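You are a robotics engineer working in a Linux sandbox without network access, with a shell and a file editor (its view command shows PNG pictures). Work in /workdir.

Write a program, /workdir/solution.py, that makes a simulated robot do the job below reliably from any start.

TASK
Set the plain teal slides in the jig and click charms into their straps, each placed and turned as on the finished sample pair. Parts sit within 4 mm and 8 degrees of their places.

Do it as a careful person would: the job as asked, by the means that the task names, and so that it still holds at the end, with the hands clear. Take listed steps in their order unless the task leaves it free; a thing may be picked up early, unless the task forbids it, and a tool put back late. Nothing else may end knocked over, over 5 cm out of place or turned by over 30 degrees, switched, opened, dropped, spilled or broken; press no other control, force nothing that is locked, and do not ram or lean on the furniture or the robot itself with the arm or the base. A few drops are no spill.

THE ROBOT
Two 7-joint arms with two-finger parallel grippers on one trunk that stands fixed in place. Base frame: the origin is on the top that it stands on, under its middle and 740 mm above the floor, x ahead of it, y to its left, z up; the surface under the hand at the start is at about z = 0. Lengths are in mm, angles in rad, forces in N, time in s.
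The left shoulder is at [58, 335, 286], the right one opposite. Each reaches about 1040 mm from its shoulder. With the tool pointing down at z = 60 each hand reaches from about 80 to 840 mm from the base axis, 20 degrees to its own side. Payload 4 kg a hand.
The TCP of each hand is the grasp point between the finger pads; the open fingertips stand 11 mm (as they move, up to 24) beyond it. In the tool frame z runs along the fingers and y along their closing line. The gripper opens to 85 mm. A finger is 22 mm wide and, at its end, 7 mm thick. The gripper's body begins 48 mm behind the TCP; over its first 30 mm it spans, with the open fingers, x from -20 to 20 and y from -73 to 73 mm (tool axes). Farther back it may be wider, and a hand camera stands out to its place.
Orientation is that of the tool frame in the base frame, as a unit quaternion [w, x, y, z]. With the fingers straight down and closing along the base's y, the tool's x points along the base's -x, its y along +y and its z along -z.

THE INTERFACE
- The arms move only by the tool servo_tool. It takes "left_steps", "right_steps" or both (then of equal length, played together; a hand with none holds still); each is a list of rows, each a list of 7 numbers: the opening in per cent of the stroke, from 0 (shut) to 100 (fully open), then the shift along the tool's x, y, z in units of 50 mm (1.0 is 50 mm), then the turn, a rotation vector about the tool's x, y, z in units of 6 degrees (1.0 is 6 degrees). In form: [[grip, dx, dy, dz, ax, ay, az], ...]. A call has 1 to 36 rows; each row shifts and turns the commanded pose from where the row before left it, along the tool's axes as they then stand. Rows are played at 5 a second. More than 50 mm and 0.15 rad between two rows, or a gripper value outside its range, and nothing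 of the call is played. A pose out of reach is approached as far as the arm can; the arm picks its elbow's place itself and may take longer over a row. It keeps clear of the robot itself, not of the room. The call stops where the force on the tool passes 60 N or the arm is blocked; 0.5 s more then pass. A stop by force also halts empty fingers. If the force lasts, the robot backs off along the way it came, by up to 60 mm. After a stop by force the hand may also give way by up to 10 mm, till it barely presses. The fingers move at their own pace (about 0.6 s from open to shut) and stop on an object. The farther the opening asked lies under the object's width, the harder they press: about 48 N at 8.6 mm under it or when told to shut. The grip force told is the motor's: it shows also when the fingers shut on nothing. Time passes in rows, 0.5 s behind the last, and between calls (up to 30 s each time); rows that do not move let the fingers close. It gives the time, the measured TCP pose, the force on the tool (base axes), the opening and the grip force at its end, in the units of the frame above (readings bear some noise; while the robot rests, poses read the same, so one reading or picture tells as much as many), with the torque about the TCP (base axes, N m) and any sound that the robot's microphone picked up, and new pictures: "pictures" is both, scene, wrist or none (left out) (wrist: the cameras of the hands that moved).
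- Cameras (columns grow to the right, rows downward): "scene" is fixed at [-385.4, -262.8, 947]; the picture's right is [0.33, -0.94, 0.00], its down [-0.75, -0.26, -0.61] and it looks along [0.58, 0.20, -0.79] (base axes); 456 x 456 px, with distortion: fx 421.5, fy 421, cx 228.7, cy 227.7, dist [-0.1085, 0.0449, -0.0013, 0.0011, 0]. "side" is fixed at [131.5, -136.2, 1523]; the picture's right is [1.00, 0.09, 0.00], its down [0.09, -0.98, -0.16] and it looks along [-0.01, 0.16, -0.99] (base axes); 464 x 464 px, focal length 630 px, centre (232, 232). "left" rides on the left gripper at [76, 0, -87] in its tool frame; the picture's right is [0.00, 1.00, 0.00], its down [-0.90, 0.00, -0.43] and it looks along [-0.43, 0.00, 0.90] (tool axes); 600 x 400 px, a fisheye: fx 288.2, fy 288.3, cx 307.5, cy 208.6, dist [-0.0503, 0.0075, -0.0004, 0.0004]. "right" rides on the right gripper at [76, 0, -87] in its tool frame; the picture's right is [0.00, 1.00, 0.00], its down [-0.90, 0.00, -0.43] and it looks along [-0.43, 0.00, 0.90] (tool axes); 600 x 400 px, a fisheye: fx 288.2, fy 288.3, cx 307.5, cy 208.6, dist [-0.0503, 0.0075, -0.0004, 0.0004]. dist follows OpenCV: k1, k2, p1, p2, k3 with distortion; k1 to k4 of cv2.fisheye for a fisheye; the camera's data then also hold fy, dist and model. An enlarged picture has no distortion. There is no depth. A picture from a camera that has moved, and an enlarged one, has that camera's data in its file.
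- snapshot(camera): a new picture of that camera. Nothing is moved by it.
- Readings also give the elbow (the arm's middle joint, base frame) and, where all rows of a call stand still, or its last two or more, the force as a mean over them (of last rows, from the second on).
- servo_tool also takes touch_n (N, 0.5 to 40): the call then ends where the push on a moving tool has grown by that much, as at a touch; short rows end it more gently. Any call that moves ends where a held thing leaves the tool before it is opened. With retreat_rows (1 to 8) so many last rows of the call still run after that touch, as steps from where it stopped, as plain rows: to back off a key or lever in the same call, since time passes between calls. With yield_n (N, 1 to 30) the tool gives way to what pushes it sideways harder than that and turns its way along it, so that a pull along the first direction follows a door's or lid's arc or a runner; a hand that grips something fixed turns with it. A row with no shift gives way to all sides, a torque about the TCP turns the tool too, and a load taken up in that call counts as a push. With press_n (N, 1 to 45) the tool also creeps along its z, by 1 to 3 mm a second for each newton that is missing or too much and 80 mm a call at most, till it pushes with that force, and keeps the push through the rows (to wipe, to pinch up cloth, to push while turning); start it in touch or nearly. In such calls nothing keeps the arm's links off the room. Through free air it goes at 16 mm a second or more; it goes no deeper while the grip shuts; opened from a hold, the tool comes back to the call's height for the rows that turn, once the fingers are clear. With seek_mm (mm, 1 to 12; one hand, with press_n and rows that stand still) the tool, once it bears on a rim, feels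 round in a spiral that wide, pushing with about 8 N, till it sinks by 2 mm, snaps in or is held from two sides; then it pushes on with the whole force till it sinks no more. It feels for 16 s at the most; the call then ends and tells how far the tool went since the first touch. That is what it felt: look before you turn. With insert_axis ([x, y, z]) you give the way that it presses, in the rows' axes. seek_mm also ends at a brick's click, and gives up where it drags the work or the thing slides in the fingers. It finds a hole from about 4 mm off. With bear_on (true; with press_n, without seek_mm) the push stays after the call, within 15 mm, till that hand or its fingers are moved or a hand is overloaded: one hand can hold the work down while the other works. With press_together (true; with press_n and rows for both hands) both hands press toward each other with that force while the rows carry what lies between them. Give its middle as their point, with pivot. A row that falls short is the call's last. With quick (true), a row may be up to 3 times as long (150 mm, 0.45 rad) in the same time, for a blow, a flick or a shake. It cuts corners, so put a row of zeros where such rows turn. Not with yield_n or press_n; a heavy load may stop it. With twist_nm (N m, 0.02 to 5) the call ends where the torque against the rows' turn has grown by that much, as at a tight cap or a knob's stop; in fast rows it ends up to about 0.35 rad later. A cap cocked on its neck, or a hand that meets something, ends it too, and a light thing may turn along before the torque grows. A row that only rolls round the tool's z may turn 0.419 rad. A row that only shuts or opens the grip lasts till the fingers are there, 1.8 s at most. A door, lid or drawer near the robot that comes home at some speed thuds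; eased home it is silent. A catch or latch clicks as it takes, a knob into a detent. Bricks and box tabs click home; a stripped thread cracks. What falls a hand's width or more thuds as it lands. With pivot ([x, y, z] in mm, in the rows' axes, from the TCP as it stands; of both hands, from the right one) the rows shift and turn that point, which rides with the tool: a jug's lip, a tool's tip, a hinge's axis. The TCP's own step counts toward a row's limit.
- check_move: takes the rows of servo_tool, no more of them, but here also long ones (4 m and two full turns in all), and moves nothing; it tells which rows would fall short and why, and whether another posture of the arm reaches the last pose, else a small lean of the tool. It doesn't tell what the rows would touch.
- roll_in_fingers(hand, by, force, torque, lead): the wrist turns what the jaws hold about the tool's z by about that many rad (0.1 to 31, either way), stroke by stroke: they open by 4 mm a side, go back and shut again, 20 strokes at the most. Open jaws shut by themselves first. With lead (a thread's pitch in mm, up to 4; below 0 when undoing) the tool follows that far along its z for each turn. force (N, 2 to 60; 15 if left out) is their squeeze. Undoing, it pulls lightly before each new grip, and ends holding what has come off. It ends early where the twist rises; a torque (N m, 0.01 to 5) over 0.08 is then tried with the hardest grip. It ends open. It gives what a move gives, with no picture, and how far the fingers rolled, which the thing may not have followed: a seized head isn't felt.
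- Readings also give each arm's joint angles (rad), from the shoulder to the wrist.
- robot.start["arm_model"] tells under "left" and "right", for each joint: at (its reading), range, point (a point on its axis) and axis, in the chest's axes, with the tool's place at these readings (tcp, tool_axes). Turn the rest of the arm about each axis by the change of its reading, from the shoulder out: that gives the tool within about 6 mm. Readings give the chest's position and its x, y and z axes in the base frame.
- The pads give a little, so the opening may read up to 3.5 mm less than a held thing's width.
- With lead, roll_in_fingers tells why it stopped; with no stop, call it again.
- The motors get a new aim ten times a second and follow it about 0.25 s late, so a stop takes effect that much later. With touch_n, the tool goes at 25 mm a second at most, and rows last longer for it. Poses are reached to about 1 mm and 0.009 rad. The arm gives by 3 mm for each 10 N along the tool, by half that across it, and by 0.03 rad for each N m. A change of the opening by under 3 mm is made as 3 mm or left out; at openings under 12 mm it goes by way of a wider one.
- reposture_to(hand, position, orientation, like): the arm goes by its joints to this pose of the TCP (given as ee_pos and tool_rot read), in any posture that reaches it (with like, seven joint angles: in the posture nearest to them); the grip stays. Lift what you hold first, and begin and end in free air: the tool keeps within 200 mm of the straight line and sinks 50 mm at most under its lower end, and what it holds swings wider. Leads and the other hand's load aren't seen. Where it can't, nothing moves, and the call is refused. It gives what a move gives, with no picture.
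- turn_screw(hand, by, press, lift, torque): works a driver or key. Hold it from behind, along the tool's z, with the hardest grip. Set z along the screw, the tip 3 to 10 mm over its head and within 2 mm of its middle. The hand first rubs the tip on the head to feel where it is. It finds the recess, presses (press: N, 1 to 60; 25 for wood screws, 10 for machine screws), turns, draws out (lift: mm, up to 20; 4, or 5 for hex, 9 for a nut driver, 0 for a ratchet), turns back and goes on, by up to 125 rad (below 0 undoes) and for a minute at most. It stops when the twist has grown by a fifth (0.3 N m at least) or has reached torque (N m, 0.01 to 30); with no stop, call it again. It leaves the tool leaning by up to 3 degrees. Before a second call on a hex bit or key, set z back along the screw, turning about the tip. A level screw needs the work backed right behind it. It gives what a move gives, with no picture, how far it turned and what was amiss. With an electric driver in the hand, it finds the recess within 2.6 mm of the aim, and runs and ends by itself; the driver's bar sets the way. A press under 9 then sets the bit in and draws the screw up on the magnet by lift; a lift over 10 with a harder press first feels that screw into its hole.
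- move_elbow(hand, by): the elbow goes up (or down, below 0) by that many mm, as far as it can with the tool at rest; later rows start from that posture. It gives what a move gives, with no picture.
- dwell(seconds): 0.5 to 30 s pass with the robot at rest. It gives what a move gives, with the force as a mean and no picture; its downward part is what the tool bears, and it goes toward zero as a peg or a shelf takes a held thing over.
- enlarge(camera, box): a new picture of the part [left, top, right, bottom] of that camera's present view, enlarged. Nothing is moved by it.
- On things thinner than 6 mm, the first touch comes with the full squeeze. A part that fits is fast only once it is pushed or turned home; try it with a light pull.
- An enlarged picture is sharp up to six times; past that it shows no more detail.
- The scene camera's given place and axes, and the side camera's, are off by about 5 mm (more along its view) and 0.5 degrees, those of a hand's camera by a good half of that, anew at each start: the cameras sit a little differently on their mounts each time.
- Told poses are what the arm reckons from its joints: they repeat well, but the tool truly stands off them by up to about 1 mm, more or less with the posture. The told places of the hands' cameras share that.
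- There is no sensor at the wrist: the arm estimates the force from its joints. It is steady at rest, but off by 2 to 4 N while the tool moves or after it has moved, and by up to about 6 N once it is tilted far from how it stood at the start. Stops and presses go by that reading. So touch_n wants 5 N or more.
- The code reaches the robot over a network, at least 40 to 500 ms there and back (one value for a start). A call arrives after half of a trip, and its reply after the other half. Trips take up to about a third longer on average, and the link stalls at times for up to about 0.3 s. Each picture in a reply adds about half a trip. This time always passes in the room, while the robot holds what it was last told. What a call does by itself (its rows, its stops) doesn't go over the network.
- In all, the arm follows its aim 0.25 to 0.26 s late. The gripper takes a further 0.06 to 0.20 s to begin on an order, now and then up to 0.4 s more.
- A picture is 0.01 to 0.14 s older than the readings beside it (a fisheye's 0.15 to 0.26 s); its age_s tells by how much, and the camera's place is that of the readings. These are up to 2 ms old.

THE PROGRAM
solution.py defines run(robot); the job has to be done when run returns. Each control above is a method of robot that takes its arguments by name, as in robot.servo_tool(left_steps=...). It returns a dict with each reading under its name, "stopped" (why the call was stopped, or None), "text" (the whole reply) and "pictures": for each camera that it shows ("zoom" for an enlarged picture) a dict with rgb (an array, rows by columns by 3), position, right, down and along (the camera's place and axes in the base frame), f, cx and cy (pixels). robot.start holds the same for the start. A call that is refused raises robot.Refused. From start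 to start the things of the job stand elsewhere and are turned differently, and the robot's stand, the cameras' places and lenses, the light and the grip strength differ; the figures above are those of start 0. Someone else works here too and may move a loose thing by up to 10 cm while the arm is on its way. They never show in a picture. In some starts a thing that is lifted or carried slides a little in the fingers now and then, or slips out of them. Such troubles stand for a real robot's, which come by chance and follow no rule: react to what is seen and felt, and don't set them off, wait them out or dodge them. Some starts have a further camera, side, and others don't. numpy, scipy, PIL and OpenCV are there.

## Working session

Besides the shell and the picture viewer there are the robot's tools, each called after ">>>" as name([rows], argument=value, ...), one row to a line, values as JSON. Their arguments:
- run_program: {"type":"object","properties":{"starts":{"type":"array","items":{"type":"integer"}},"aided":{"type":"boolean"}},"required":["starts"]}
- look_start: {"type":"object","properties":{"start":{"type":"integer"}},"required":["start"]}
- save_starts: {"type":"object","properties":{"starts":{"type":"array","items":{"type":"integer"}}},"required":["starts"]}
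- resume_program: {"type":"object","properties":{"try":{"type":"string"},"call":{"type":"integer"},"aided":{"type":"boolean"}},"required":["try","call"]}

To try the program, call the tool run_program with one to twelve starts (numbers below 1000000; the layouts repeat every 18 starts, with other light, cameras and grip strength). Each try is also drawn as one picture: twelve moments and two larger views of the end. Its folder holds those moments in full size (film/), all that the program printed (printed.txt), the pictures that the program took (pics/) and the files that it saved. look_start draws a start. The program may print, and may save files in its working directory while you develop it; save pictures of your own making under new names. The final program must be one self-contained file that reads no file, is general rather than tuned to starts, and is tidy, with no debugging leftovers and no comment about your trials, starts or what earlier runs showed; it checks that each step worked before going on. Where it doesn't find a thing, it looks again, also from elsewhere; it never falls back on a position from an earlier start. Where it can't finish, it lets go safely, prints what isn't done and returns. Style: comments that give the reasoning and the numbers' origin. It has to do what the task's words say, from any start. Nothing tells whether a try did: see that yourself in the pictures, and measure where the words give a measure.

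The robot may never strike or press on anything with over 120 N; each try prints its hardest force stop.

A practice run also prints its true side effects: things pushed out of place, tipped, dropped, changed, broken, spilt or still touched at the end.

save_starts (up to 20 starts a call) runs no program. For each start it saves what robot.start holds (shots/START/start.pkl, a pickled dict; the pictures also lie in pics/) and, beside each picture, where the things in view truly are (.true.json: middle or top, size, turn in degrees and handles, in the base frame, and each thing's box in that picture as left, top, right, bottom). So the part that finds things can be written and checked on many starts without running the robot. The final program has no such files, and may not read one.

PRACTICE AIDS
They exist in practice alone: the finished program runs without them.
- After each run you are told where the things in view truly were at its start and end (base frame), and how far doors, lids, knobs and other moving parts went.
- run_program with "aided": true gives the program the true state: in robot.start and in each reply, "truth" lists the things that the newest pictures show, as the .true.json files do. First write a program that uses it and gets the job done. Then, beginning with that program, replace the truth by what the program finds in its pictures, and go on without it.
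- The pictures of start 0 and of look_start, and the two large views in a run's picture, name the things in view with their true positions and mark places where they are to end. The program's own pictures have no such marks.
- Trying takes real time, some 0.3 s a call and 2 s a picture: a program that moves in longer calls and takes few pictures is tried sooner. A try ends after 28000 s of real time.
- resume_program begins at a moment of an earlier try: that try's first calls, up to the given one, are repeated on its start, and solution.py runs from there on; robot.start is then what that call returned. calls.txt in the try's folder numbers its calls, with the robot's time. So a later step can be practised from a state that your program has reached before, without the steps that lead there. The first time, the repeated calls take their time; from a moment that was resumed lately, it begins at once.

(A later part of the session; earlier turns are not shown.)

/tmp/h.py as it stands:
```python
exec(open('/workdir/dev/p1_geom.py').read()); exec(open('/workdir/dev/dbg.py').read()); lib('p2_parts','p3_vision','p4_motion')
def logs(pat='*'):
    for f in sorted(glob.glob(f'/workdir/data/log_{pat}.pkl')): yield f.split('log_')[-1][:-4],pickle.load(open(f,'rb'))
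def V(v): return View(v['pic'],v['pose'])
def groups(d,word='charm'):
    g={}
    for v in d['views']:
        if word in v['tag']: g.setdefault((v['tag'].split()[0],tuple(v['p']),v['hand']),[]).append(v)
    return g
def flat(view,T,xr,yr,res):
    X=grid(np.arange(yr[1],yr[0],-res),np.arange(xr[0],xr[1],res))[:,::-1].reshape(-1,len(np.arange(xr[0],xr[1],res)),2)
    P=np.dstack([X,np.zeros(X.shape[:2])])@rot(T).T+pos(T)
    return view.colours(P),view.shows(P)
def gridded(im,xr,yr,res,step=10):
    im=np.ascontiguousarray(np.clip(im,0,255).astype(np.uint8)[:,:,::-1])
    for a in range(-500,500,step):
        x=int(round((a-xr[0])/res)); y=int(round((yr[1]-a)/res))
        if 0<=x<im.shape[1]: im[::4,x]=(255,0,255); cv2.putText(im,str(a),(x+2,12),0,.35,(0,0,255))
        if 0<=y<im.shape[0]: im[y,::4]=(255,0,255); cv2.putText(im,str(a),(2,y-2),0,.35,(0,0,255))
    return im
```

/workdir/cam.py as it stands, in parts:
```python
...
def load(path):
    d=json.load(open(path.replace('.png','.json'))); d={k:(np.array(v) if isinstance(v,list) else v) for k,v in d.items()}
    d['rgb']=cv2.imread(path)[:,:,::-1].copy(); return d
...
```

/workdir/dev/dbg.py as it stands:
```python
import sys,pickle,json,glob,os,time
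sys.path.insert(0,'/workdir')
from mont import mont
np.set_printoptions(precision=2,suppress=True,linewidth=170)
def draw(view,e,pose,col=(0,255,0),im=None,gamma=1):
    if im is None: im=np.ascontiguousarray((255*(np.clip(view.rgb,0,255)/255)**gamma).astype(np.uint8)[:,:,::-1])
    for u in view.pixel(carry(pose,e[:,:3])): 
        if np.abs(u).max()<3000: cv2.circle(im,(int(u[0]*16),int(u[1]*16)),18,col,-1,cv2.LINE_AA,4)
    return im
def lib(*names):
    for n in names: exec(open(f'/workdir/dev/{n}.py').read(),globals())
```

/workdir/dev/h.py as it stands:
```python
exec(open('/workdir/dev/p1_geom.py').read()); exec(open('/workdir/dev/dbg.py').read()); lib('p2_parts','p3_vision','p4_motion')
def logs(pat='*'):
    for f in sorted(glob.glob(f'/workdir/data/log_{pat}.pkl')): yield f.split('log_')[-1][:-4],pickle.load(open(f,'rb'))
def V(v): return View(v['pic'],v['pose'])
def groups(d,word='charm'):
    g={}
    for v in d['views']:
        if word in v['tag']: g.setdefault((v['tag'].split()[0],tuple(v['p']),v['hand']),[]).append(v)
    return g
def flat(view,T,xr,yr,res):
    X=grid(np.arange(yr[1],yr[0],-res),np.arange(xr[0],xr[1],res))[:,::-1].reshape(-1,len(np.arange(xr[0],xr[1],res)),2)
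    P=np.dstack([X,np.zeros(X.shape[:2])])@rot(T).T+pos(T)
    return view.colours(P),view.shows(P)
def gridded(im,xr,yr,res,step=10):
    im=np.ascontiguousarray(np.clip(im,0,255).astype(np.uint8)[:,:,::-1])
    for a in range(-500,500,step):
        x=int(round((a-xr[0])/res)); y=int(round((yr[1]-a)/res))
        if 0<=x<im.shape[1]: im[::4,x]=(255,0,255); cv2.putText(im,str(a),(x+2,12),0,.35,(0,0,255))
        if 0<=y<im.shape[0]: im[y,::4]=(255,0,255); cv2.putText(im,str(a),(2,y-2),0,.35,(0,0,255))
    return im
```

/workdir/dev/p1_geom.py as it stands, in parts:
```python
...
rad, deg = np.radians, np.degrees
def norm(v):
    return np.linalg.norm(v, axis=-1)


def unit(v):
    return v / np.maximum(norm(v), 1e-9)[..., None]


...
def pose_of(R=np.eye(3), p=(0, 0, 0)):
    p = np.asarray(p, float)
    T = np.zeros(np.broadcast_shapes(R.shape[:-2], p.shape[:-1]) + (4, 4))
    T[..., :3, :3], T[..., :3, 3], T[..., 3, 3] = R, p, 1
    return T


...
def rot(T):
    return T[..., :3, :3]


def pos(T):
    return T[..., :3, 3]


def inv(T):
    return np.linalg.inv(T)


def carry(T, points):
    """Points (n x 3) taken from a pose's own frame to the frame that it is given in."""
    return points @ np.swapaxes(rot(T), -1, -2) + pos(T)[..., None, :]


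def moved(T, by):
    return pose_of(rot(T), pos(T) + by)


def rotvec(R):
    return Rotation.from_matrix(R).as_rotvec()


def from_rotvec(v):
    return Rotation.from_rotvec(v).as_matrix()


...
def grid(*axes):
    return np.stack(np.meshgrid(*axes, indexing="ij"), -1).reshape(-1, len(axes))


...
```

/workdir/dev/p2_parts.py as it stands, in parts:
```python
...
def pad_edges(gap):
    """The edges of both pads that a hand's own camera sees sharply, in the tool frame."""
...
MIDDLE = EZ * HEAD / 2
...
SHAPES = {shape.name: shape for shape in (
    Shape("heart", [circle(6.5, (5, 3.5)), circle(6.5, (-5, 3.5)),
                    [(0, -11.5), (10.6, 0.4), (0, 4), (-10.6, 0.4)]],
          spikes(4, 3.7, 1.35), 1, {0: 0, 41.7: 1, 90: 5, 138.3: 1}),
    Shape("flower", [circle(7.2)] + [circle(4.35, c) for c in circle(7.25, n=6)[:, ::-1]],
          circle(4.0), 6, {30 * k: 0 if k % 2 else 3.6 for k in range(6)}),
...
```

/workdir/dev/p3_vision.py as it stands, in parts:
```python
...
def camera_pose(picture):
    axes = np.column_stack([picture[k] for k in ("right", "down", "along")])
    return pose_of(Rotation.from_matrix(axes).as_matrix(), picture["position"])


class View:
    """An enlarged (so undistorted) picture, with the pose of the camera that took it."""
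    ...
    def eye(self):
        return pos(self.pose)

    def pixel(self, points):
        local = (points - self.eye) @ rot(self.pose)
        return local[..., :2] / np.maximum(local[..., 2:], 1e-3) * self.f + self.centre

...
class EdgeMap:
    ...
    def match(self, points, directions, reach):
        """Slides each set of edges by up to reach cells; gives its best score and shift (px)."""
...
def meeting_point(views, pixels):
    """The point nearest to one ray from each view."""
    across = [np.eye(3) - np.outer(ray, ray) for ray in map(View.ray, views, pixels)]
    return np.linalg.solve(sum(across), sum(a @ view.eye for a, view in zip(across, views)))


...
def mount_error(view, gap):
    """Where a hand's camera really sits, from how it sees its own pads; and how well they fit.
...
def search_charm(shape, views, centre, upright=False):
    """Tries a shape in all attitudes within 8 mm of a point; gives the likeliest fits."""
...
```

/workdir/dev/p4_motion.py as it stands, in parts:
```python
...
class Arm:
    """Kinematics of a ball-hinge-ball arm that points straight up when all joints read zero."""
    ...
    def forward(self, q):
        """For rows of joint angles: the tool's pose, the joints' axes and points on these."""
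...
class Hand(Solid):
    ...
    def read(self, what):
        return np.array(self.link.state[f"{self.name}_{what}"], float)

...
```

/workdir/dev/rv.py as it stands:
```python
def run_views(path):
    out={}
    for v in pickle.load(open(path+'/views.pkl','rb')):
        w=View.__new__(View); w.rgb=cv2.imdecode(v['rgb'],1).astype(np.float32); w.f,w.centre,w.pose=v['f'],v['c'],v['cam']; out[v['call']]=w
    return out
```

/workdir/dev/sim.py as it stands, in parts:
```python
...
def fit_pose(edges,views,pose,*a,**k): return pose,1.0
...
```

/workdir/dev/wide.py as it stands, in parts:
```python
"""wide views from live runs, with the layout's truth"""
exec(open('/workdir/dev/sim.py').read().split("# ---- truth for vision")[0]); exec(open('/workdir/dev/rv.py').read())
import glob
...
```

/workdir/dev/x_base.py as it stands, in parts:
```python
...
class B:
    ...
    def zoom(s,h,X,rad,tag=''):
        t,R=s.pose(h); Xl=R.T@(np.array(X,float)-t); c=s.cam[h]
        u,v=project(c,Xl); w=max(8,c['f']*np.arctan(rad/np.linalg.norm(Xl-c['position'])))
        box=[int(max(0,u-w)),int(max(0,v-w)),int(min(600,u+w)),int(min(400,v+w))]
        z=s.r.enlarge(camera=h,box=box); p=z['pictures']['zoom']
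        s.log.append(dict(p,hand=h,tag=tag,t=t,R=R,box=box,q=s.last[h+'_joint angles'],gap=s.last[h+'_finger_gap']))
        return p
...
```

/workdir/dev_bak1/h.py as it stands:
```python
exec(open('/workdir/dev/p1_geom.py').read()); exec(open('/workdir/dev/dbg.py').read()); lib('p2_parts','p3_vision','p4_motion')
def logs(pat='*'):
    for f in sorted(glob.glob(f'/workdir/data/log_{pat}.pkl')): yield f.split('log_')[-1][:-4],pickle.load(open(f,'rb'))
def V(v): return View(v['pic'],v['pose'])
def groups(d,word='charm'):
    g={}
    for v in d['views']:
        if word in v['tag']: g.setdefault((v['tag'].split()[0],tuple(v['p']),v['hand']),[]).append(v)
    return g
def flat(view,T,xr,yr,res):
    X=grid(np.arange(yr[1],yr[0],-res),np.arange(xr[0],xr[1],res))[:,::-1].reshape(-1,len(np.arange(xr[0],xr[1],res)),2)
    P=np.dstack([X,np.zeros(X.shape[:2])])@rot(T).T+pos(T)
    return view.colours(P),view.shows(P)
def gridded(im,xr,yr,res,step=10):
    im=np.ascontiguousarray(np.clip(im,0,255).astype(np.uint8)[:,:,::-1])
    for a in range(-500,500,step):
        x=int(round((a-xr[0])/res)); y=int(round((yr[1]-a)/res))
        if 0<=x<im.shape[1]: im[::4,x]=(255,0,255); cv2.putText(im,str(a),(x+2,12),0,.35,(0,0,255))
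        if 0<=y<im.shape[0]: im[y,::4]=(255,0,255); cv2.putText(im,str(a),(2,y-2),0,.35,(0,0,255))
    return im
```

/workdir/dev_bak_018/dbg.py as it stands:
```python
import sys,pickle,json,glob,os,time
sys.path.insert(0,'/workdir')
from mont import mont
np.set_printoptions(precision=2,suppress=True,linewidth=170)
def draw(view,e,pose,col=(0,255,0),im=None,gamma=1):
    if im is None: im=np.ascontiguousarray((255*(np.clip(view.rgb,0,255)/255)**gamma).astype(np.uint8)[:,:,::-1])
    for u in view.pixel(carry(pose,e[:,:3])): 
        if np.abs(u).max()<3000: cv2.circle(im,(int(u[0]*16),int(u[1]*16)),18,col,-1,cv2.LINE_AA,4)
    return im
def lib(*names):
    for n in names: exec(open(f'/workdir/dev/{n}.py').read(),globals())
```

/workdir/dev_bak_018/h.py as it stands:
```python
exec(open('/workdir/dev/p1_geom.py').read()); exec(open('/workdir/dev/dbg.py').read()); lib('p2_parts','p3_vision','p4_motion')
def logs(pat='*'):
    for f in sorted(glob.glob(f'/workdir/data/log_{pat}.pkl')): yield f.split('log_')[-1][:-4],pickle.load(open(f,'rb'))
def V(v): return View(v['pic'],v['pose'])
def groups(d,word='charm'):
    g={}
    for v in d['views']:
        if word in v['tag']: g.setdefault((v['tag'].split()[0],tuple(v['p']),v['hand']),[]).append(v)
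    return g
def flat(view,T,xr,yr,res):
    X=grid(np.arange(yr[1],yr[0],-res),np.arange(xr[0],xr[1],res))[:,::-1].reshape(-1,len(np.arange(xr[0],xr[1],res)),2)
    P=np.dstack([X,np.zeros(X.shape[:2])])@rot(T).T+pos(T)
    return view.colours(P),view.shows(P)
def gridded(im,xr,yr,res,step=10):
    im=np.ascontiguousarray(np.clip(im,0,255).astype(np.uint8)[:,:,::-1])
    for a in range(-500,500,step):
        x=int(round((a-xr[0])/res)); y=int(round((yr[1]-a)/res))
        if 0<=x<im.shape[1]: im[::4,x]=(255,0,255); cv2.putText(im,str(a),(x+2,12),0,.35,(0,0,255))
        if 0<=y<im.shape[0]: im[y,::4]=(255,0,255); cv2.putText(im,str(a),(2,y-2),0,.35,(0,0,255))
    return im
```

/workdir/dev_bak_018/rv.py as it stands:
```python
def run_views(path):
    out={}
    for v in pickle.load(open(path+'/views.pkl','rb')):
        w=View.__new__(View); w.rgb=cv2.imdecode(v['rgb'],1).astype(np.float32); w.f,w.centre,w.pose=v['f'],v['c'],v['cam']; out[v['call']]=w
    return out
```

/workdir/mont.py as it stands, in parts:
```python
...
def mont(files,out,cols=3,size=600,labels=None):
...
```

View /tmp/a.png

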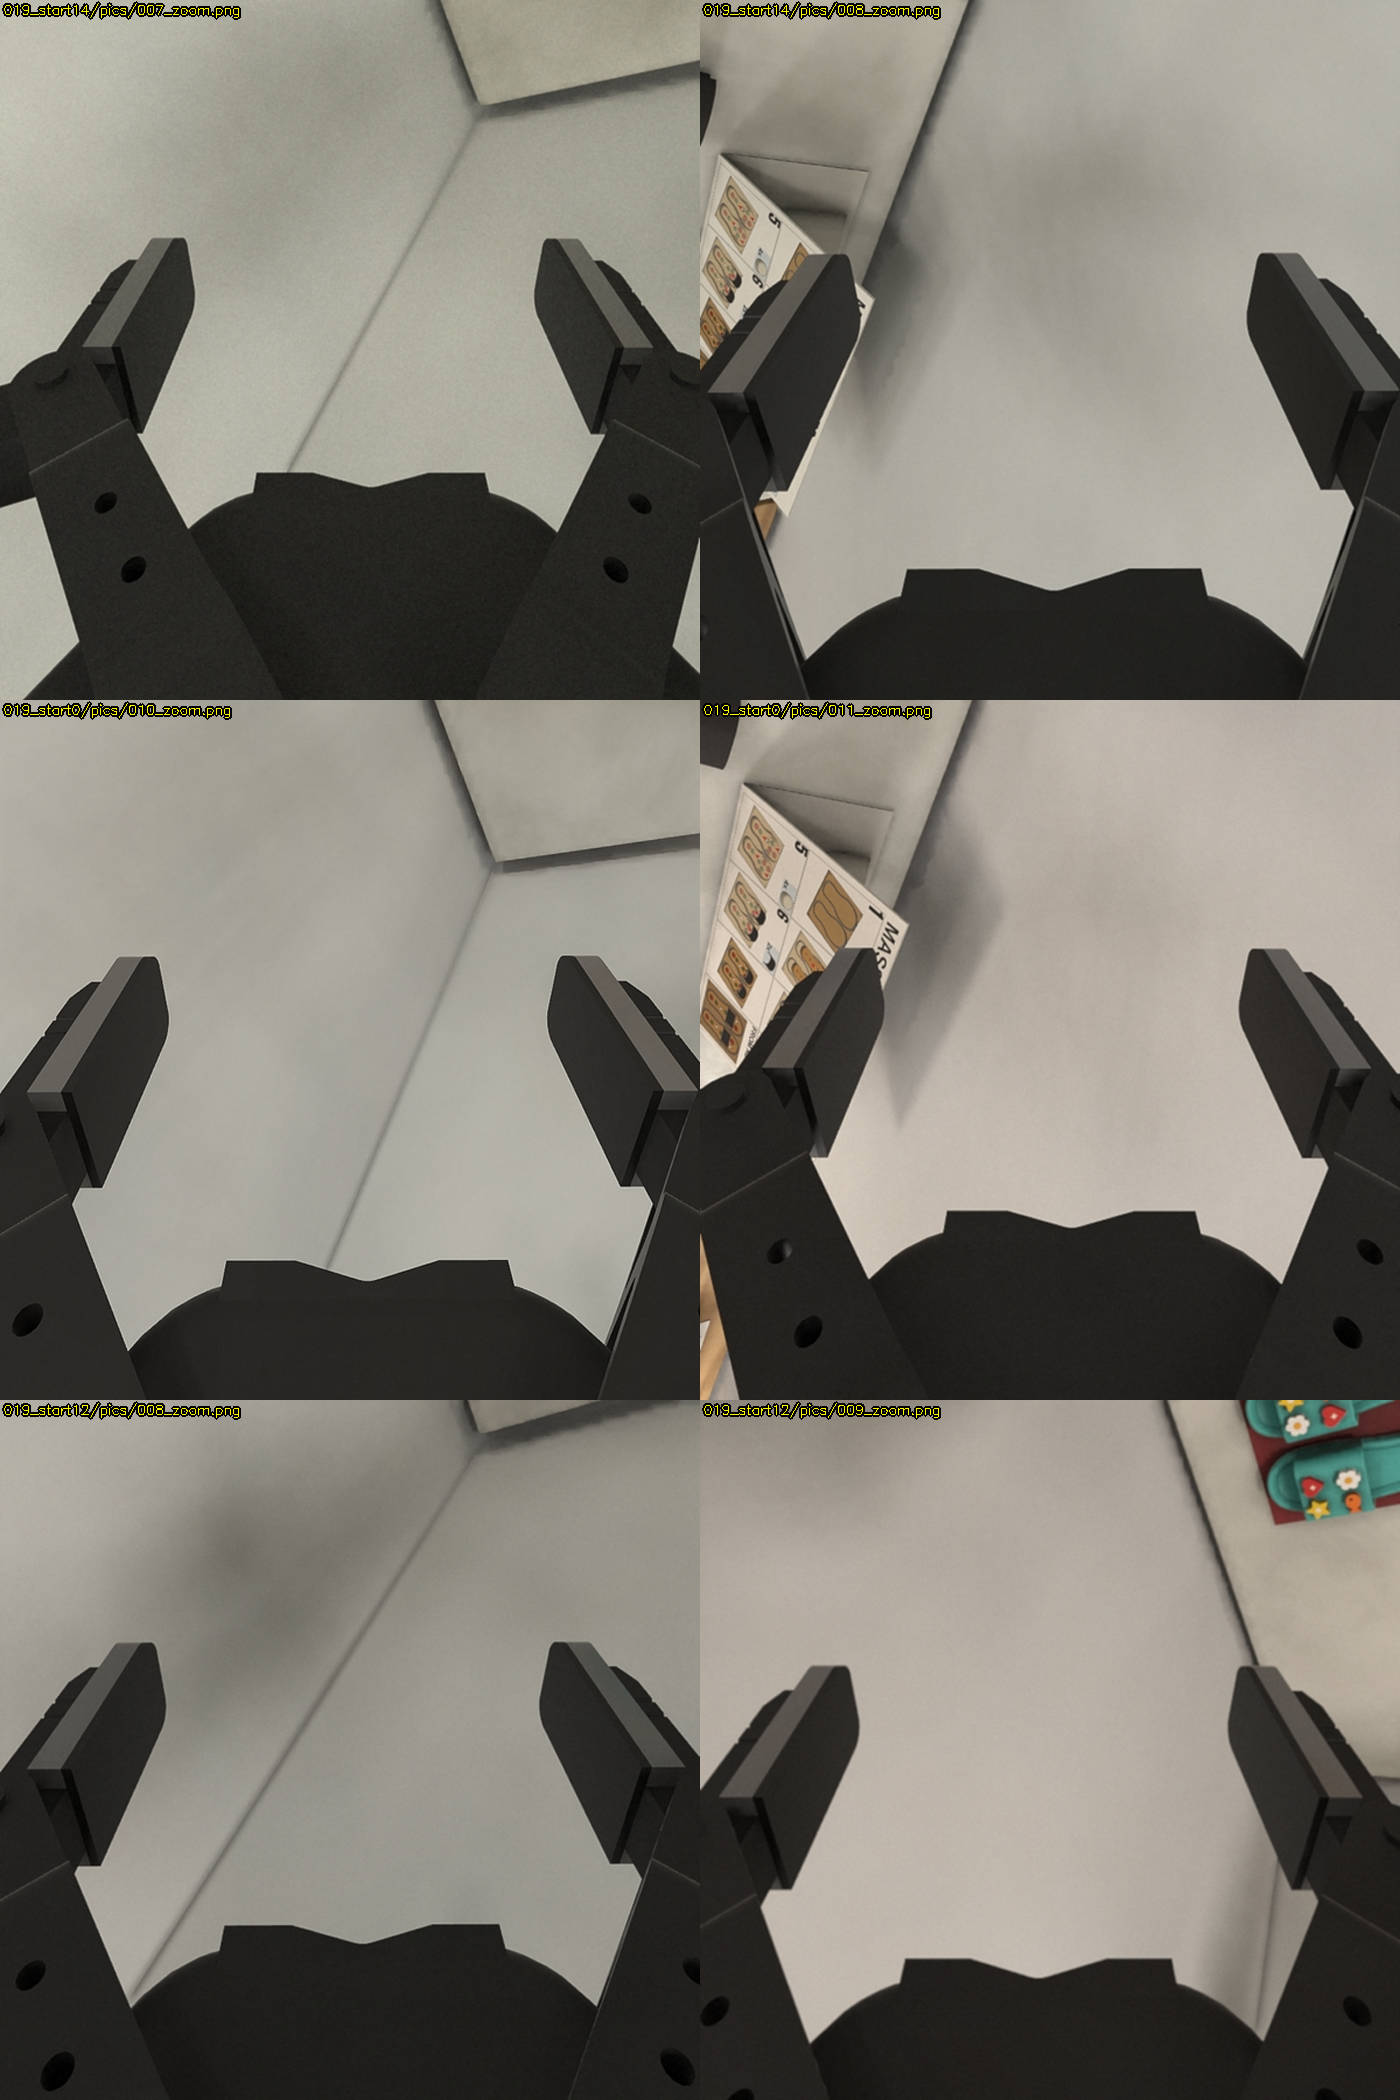

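```bash
cd /workdir && cat > /tmp/cal.py <<'EOF'
exec(open('/workdir/dev/h.py').read())
ims=[];tags=[]
for s in (14,0,12,2,5,7):
    st=pickle.load(open(f'shots/{s}/start.pkl','rb'))
    for f,name in zip(sorted(glob.glob(f'runs/019_start{s}/pics/*zoom.png'))[:2],('left','right')):
        pic=json.load(open(f[:-3]+'json')); pic['rgb']=cv2.imread(f)[:,:,::-1].copy()
        T0=pose_of(Rotation.from_quat(np.roll(st[name+'_tool_rot'],-1)).as_matrix(),st[name+'_ee_pos'])
        mount=inv(T0)@camera_pose(st['pictures'][name])
        chest=pose_of(Rotation.from_matrix(np.transpose(st["chest axes"])).as_matrix(),st["chest position"])
        arm=Arm(st['arm_model'][name],chest)
        B=arm.forward(np.array([(0,0.25,0,0.6,0,1.8,r) for r in np.arange(-2,2.1,0.5)]))[0]
        C=camera_pose(pic); T=B[np.argmin(norm(pos(B@mount)-pos(C)))]
        rel=rotvec(rot(inv(T@mount)@C))
        cam=pose_of(rot(mount)@from_rotvec([rel[0],0,0]),pos(mount))
        v=View(pic,cam); err,share=mount_error(v,85.)
        print(s,name,'rel',rel*57.3,'mount',pos(mount),'err',pos(err),deg(rotvec(rot(err))),round(share,2))
        v.pose=cam@err
        ims.append(draw(v,pad_edges(85.),np.eye(4),gamma=0.6)); tags.append(f'{s} {name}')
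mont(ims[:6],'/tmp/a.png',2,700,tags)
EOF
python3 /tmp/cal.py
```

```text
14 left rel [ 0.1  -0.    0.18] mount [ 76.     0.57 -85.9 ] err [-2.39  2.41 -8.4 ] [-0.02  0.01 -0.09] 1.0
14 right rel [ 0.24 -0.01 -0.09] mount [ 76.53  -0.08 -86.25] err [0.01 2.02 7.39] [ 0.02 -0.12  0.19] 1.0
0 left rel [0.25 0.16 0.02] mount [ 76.1  -0.2 -86.3] err [-1.6   0.59  5.06] [-0.2   0.08  0.16] 1.0
0 right rel [-0.1  -0.06  0.1 ] mount [ 76.23   0.12 -86.15] err [-2.63  1.14 -2.43] [ 0.09  0.06 -0.03] 1.0
12 left rel [ 0.05 -0.31  0.06] mount [ 76.04  -0.36 -85.8 ] err [-1.35  3.84  3.43] [ 0.3   0.22 -0.04] 1.0
12 right rel [ 0.07 -0.4   0.01] mount [ 76.3   -0.15 -86.2 ] err [ 1.38 -1.18  1.44] [ 0.45 -0.07 -0.09] 0.98
2 left rel [0.19 0.16 0.06] mount [ 76.3  -0.3 -86.1] err [-1.69  0.96 -0.29] [-0.11 -0.04  0.12] 1.0
2 right rel [ 0.13 -0.13 -0.09] mount [ 76.47   0.1  -86.05] err [-1.04  0.19  6.14] [ 0.14 -0.1  -0.11] 1.0
5 left rel [-0.01 -0.17  0.06] mount [ 76.6   0.1 -86.1] err [ 0.01  1.99 -0.09] [0.33 0.06 0.16] 1.0
5 right rel [ 0.16 -0.11 -0.08] mount [ 76.    0.  -86.1] err [ 1.36  1.23 -8.44] [ 0.38 -0.13  0.24] 1.0
7 left rel [-0.27 -0.24  0.01] mount [ 75.7    0.15 -85.8 ] err [-2.39  0.01 -5.06] [0.42 0.11 0.12] 1.0
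7 right rel [-0.02 -0.01 -0.17] mount [ 76.3   0.1 -86.1] err [-1.21 -1.41  8.26] [ 0.15 -0.05  0.16] 0.97
```

```bash
cd /workdir && cat > /tmp/pairs.py <<'EOF'
exec(open('/workdir/dev/h.py').read()); exec(open('/workdir/dev/rv.py').read())
import re
out={}
for s in map(int,sys.argv[1:]):
    vs=run_views(f'runs/019_start{s}'); calls=sorted(vs)
    for l in open(f'runs/019_start{s}/printed.txt'):
        m=re.match(r'\s*(\d+)\s+\d+ charm (\w+) \[(.*?)\] ([\d.]+) \[(.*?)\] \[(.*?)\]',l)
        if not m: continue
        c=int(m[1]); sh=SHAPES[m[2]]; p=np.array(m[5].split(),float); n=np.array(m[6].split(),float); share=float(m[4])
        if share<0.38: continue
        i=calls.index(c); pair=[vs[calls[i-1]],vs[c]]
        fits=search_charm(sh,pair,p+n*4.5); pose,sh2=max(fits,key=lambda f:f[1])
        one=[]
        for v in pair:
            best=max((fit_pose(sh.edges,[v],moved(pose,rot(v.pose)@(a,b,0)),(2,1.2,0.8,0.6),(20,0.3)) for a,b in grid((-2,0,2),(-2,0,2))),key=lambda f:f[1])
            one.append(best)
        mids=[carry(f[0],MIDDLE[None])[0] for f in one]
        P=meeting_point(pair,[v.pixel(q) for v,q in zip(pair,mids)])
        miss=sum(norm(np.cross(P-v.eye,unit(q-v.eye))) for v,q in zip(pair,mids))
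        print(s,c,m[2],share,round(sh2,2),'single',[round(f[1],2) for f in one],'P',P,'miss %.1f'%miss,'range err',[round(float(norm(q-v.eye)-norm(P-v.eye)),1) for v,q in zip(pair,mids)],'eyes',pair[0].eye.round(),pair[1].eye.round(),flush=True)
EOF
python3 /tmp/pairs.py 14 > /tmp/p14.txt & python3 /tmp/pairs.py 7 5 > /tmp/p7.txt; wait; cat /tmp/p14.txt /tmp/p7.txt
```

```text
14 54 heart 0.9 0.89 single [np.float64(0.88), np.float64(0.91)] P [ 507.34 -259.76   10.88] miss 0.3 range err [0.6, 0.6] eyes [ 506. -258.  229.] [ 461. -154.  192.]
14 62 heart 0.45 0.84 single [np.float64(1.0), np.float64(0.95)] P [ 127.91 -119.64    7.27] miss 0.6 range err [-2.6, -2.1] eyes [ 116. -121.  243.] [ 211. -187.  217.]
14 136 heart 0.82 0.82 single [np.float64(0.95), np.float64(0.91)] P [ 127.41 -119.15    9.65] miss 0.4 range err [0.4, 0.6] eyes [ 141. -126.  245.] [ 41. -53. 214.]
14 145 flower 0.46 0.67 single [np.float64(1.0), np.float64(0.96)] P [ 193.16 -359.      9.71] miss 1.0 range err [-4.3, -3.1] eyes [ 196. -349.  245.] [ 310. -333.  213.]
14 151 flower 0.39 0.64 single [np.float64(0.93), np.float64(0.96)] P [ 69.77 -62.48   9.33] miss 0.7 range err [-4.0, -4.2] eyes [ 131. -128.  227.] [  -2. -125.  228.]
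14 169 flower 0.5 0.46 single [np.float64(0.54), np.float64(0.51)] P [ 322.67 -198.22   14.87] miss 0.1 range err [9.2, 1.9] eyes [ 347. -178.  246.] [ 229. -178.  218.]
14 191 flower 0.44 0.45 single [np.float64(0.47), np.float64(0.5)] P [ 381.73 -614.52   19.57] miss 0.1 range err [-5.9, -19.2] eyes [ 452. -575.  217.] [ 338. -575.  218.]
14 211 flower 0.71 0.73 single [np.float64(0.93), np.float64(0.95)] P [ 193.16 -359.66   13.08] miss 0.7 range err [-0.3, -0.7] eyes [ 267. -367.  217.] [ 190. -445.  214.]
14 217 star 0.97 0.97 single [np.float64(1.0), np.float64(0.96)] P [ 380.29 -356.56   13.86] miss 0.4 range err [1.5, 1.3] eyes [ 380. -363.  229.] [ 442. -284.  207.]
14 223 star 0.99 0.98 single [np.float64(0.98), np.float64(0.98)] P [ 123.75 -259.26   14.4 ] miss 0.2 range err [2.1, 3.0] eyes [ 195. -264.  217.] [ 226. -160.  175.]
14 229 fish 0.83 0.81 single [np.float64(0.89), np.float64(0.8)] P [ 314.88 -193.08    4.87] miss 0.3 range err [-0.5, -0.5] eyes [ 320. -196.  229.] [ 368. -299.  192.]
14 235 fish 0.82 0.8 single [np.float64(1.0), np.float64(0.84)] P [ 395.93 -184.96    7.47] miss 0.4 range err [-0.8, 1.0] eyes [ 402. -188.  230.] [ 448. -293.  192.]
14 363 heart 0.96 0.96 single [np.float64(1.0), np.float64(0.96)] P [324.56 134.03   8.28] miss 0.2 range err [-0.2, 0.0] eyes [325. 141. 228.] [285. 247. 192.]
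14 432 heart 0.77 0.77 single [np.float64(0.88), np.float64(0.91)] P [384.18 188.67   9.26] miss 0.5 range err [-0.2, -0.3] eyes [413. 185. 242.] [318. 109. 218.]
14 460 heart 0.76 0.74 single [np.float64(1.0), np.float64(0.99)] P [350.63 151.17  11.98] miss 0.6 range err [-0.8, -0.7] eyes [361. 163. 243.] [335.  42. 214.]
14 491 heart 0.9 0.89 single [np.float64(0.98), np.float64(0.81)] P [352.96 155.66  10.56] miss 0.1 range err [0.5, 0.4] eyes [350. 158. 229.] [259. 226. 192.]
14 573 flower 0.67 0.66 single [np.float64(1.0), np.float64(0.97)] P [ 69.77 -63.01  11.25] miss 0.9 range err [-2.4, -2.2] eyes [ 65. -75. 244.] [ 178. -123.  209.]
14 628 star 0.84 0.9 single [np.float64(1.0), np.float64(0.94)] P [347.95 150.52  13.08] miss 0.4 range err [0.3, 1.0] eyes [346. 154. 228.] [261. 230. 192.]
14 717 fish 0.83 0.83 single [np.float64(0.99), np.float64(0.93)] P [363.48 249.77   6.8 ] miss 0.6 range err [4.6, 0.1] eyes [388. 245. 241.] [293. 168. 218.]
14 739 fish 0.92 0.9 single [np.float64(0.99), np.float64(0.83)] P [370.79 246.76   7.13] miss 0.2 range err [-0.3, 1.4] eyes [360. 244. 243.] [247. 229. 207.]
14 803 fish 0.98 0.98 single [np.float64(1.0), np.float64(0.96)] P [350.23 184.51   6.62] miss 0.0 range err [-2.2, -0.4] eyes [349. 173. 243.] [427. 254. 221.]
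14 826 fish 0.88 0.89 single [np.float64(1.0), np.float64(0.97)] P [354.35 193.92   7.52] miss 0.8 range err [-0.6, 1.8] eyes [362. 201. 243.] [363. 315. 206.]
7 70 heart 0.91 0.88 single [np.float64(0.9), np.float64(0.92)] P [ 89.36 185.68   9.11] miss 0.3 range err [-1.0, -1.3] eyes [103. 189. 227.] [-16. 133. 191.]
7 78 heart 0.76 0.71 single [np.float64(0.95), np.float64(0.99)] P [448.39 124.39   9.19] miss 1.0 range err [-1.5, 0.6] eyes [460. 132. 239.] [554. 195. 203.]
7 84 flower 0.62 0.71 single [np.float64(0.75), np.float64(0.85)] P [449.34 125.93   9.35] miss 0.2 range err [4.2, -1.1] eyes [456. 157. 242.] [506. 260. 204.]
7 96 flower 0.73 0.71 single [np.float64(0.8), np.float64(0.9)] P [148.26 219.74   5.34] miss 0.5 range err [-1.5, -0.4] eyes [206. 236. 236.] [266. 140. 196.]
7 102 star 0.8 0.78 single [np.float64(0.97), np.float64(0.99)] P [131.   236.46  10.19] miss 0.6 range err [-3.0, -2.3] eyes [207. 250. 226.] [138. 167. 229.]
7 108 star 0.98 0.97 single [np.float64(1.0), np.float64(0.97)] P [ 358.91 -113.49   11.68] miss 0.2 range err [-1.8, -1.2] eyes [ 352. -113.  239.] [425.  -6. 202.]
7 114 fish 0.98 0.98 single [np.float64(1.0), np.float64(0.99)] P [344.59 -65.09   7.72] miss 0.1 range err [-1.7, 0.4] eyes [349. -53. 240.] [410.  45. 203.]
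7 122 fish 0.85 0.84 single [np.float64(1.0), np.float64(0.94)] P [ 19.41 158.99   6.86] miss 0.5 range err [-1.8, 1.1] eyes [ 17. 156. 228.] [-89. 114. 191.]
7 256 flower 0.76 0.77 single [np.float64(1.0), np.float64(0.98)] P [122.04  14.29  14.7 ] miss 0.7 range err [0.2, 0.7] eyes [110.  12. 243.] [210. -51. 213.]
7 308 flower 0.89 0.89 single [np.float64(0.97), np.float64(0.9)] P [406.61  32.15  26.09] miss 0.4 range err [-0.0, -0.4] eyes [414.  22. 250.] [443. -88. 213.]
7 337 flower 0.94 0.93 single [np.float64(0.92), np.float64(0.93)] P [309.97 109.09   9.74] miss 0.0 range err [0.9, -1.8] eyes [316. 106. 241.] [235.  32. 217.]
7 360 flower 0.75 0.75 single [np.float64(0.94), np.float64(0.91)] P [ 258.85 -145.84   12.54] miss 0.6 range err [-1.8, -0.2] eyes [ 248. -153.  241.] [ 131. -137.  205.]
7 493 fish 0.94 0.93 single [np.float64(1.0), np.float64(0.87)] P [ 299.22 -118.53    7.13] miss 0.2 range err [-1.0, 0.5] eyes [ 300. -106.  227.] [ 372. -181.  203.]
5 85 heart 0.9 0.88 single [np.float64(0.91), np.float64(0.88)] P [ 222.75 -426.24   10.77] miss 0.2 range err [2.1, 1.0] eyes [ 230. -417.  242.] [ 316. -494.  213.]
5 91 heart 0.42 0.49 single [np.float64(0.55), np.float64(0.49)] P [ 638.17 -209.86   -3.58] miss 0.1 range err [-9.7, -7.8] eyes [ 642. -207.  243.] [ 628. -102.  220.]
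5 99 heart 0.96 0.96 single [np.float64(0.97), np.float64(0.93)] P [ 113.69 -139.13    9.46] miss 0.2 range err [-0.3, 0.2] eyes [ 107. -144.  234.] [   7. -200.  198.]
5 105 flower 0.95 0.94 single [np.float64(1.0), np.float64(0.92)] P [ 105.88 -214.91   12.03] miss 0.2 range err [-0.8, -1.1] eyes [  99. -226.  238.] [  -7. -199.  208.]
5 126 flower 0.87 0.87 single [np.float64(0.88), np.float64(0.79)] P [ 200.59 -248.89   11.78] miss 0.2 range err [-0.3, -0.2] eyes [ 255. -182.  227.] [ 137. -207.  232.]
5 132 star 0.93 0.93 single [np.float64(0.92), np.float64(0.94)] P [ 398.03 -204.87   10.33] miss 0.0 range err [0.5, 1.3] eyes [ 389. -197.  242.] [ 290. -138.  205.]
5 140 star 1.0 1.0 single [np.float64(1.0), np.float64(1.0)] P [ 329.17 -461.85   13.23] miss 0.2 range err [1.2, 1.5] eyes [ 330. -392.  233.] [ 388. -498.  233.]
5 146 fish 0.91 0.88 single [np.float64(0.9), np.float64(0.91)] P [ 306.36 -391.82    8.35] miss 0.3 range err [3.8, 2.6] eyes [ 375. -329.  225.] [ 374. -453.  225.]
5 152 fish 0.8 0.78 single [np.float64(1.0), np.float64(0.85)] P [ 441.39 -319.21    6.69] miss 0.7 range err [-0.1, 0.3] eyes [ 454. -316.  243.] [ 425. -202.  213.]
5 312 flower 0.74 0.75 single [np.float64(0.94), np.float64(0.94)] P [292.52 118.69   9.74] miss 1.1 range err [-3.1, -1.9] eyes [285. 115. 237.] [391. 130. 213.]
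5 339 flower 0.94 0.94 single [np.float64(0.94), np.float64(0.92)] P [ 334.6  -304.27   20.02] miss 0.1 range err [-0.2, 1.0] eyes [ 330. -290.  253.] [ 403. -388.  225.]
5 482 fish 0.9 0.91 single [np.float64(1.0), np.float64(0.94)] P [ 275.24 -173.41   74.02] miss 0.3 range err [-1.6, -1.8] eyes [ 278. -166.  295.] [ 167. -161.  268.]
```

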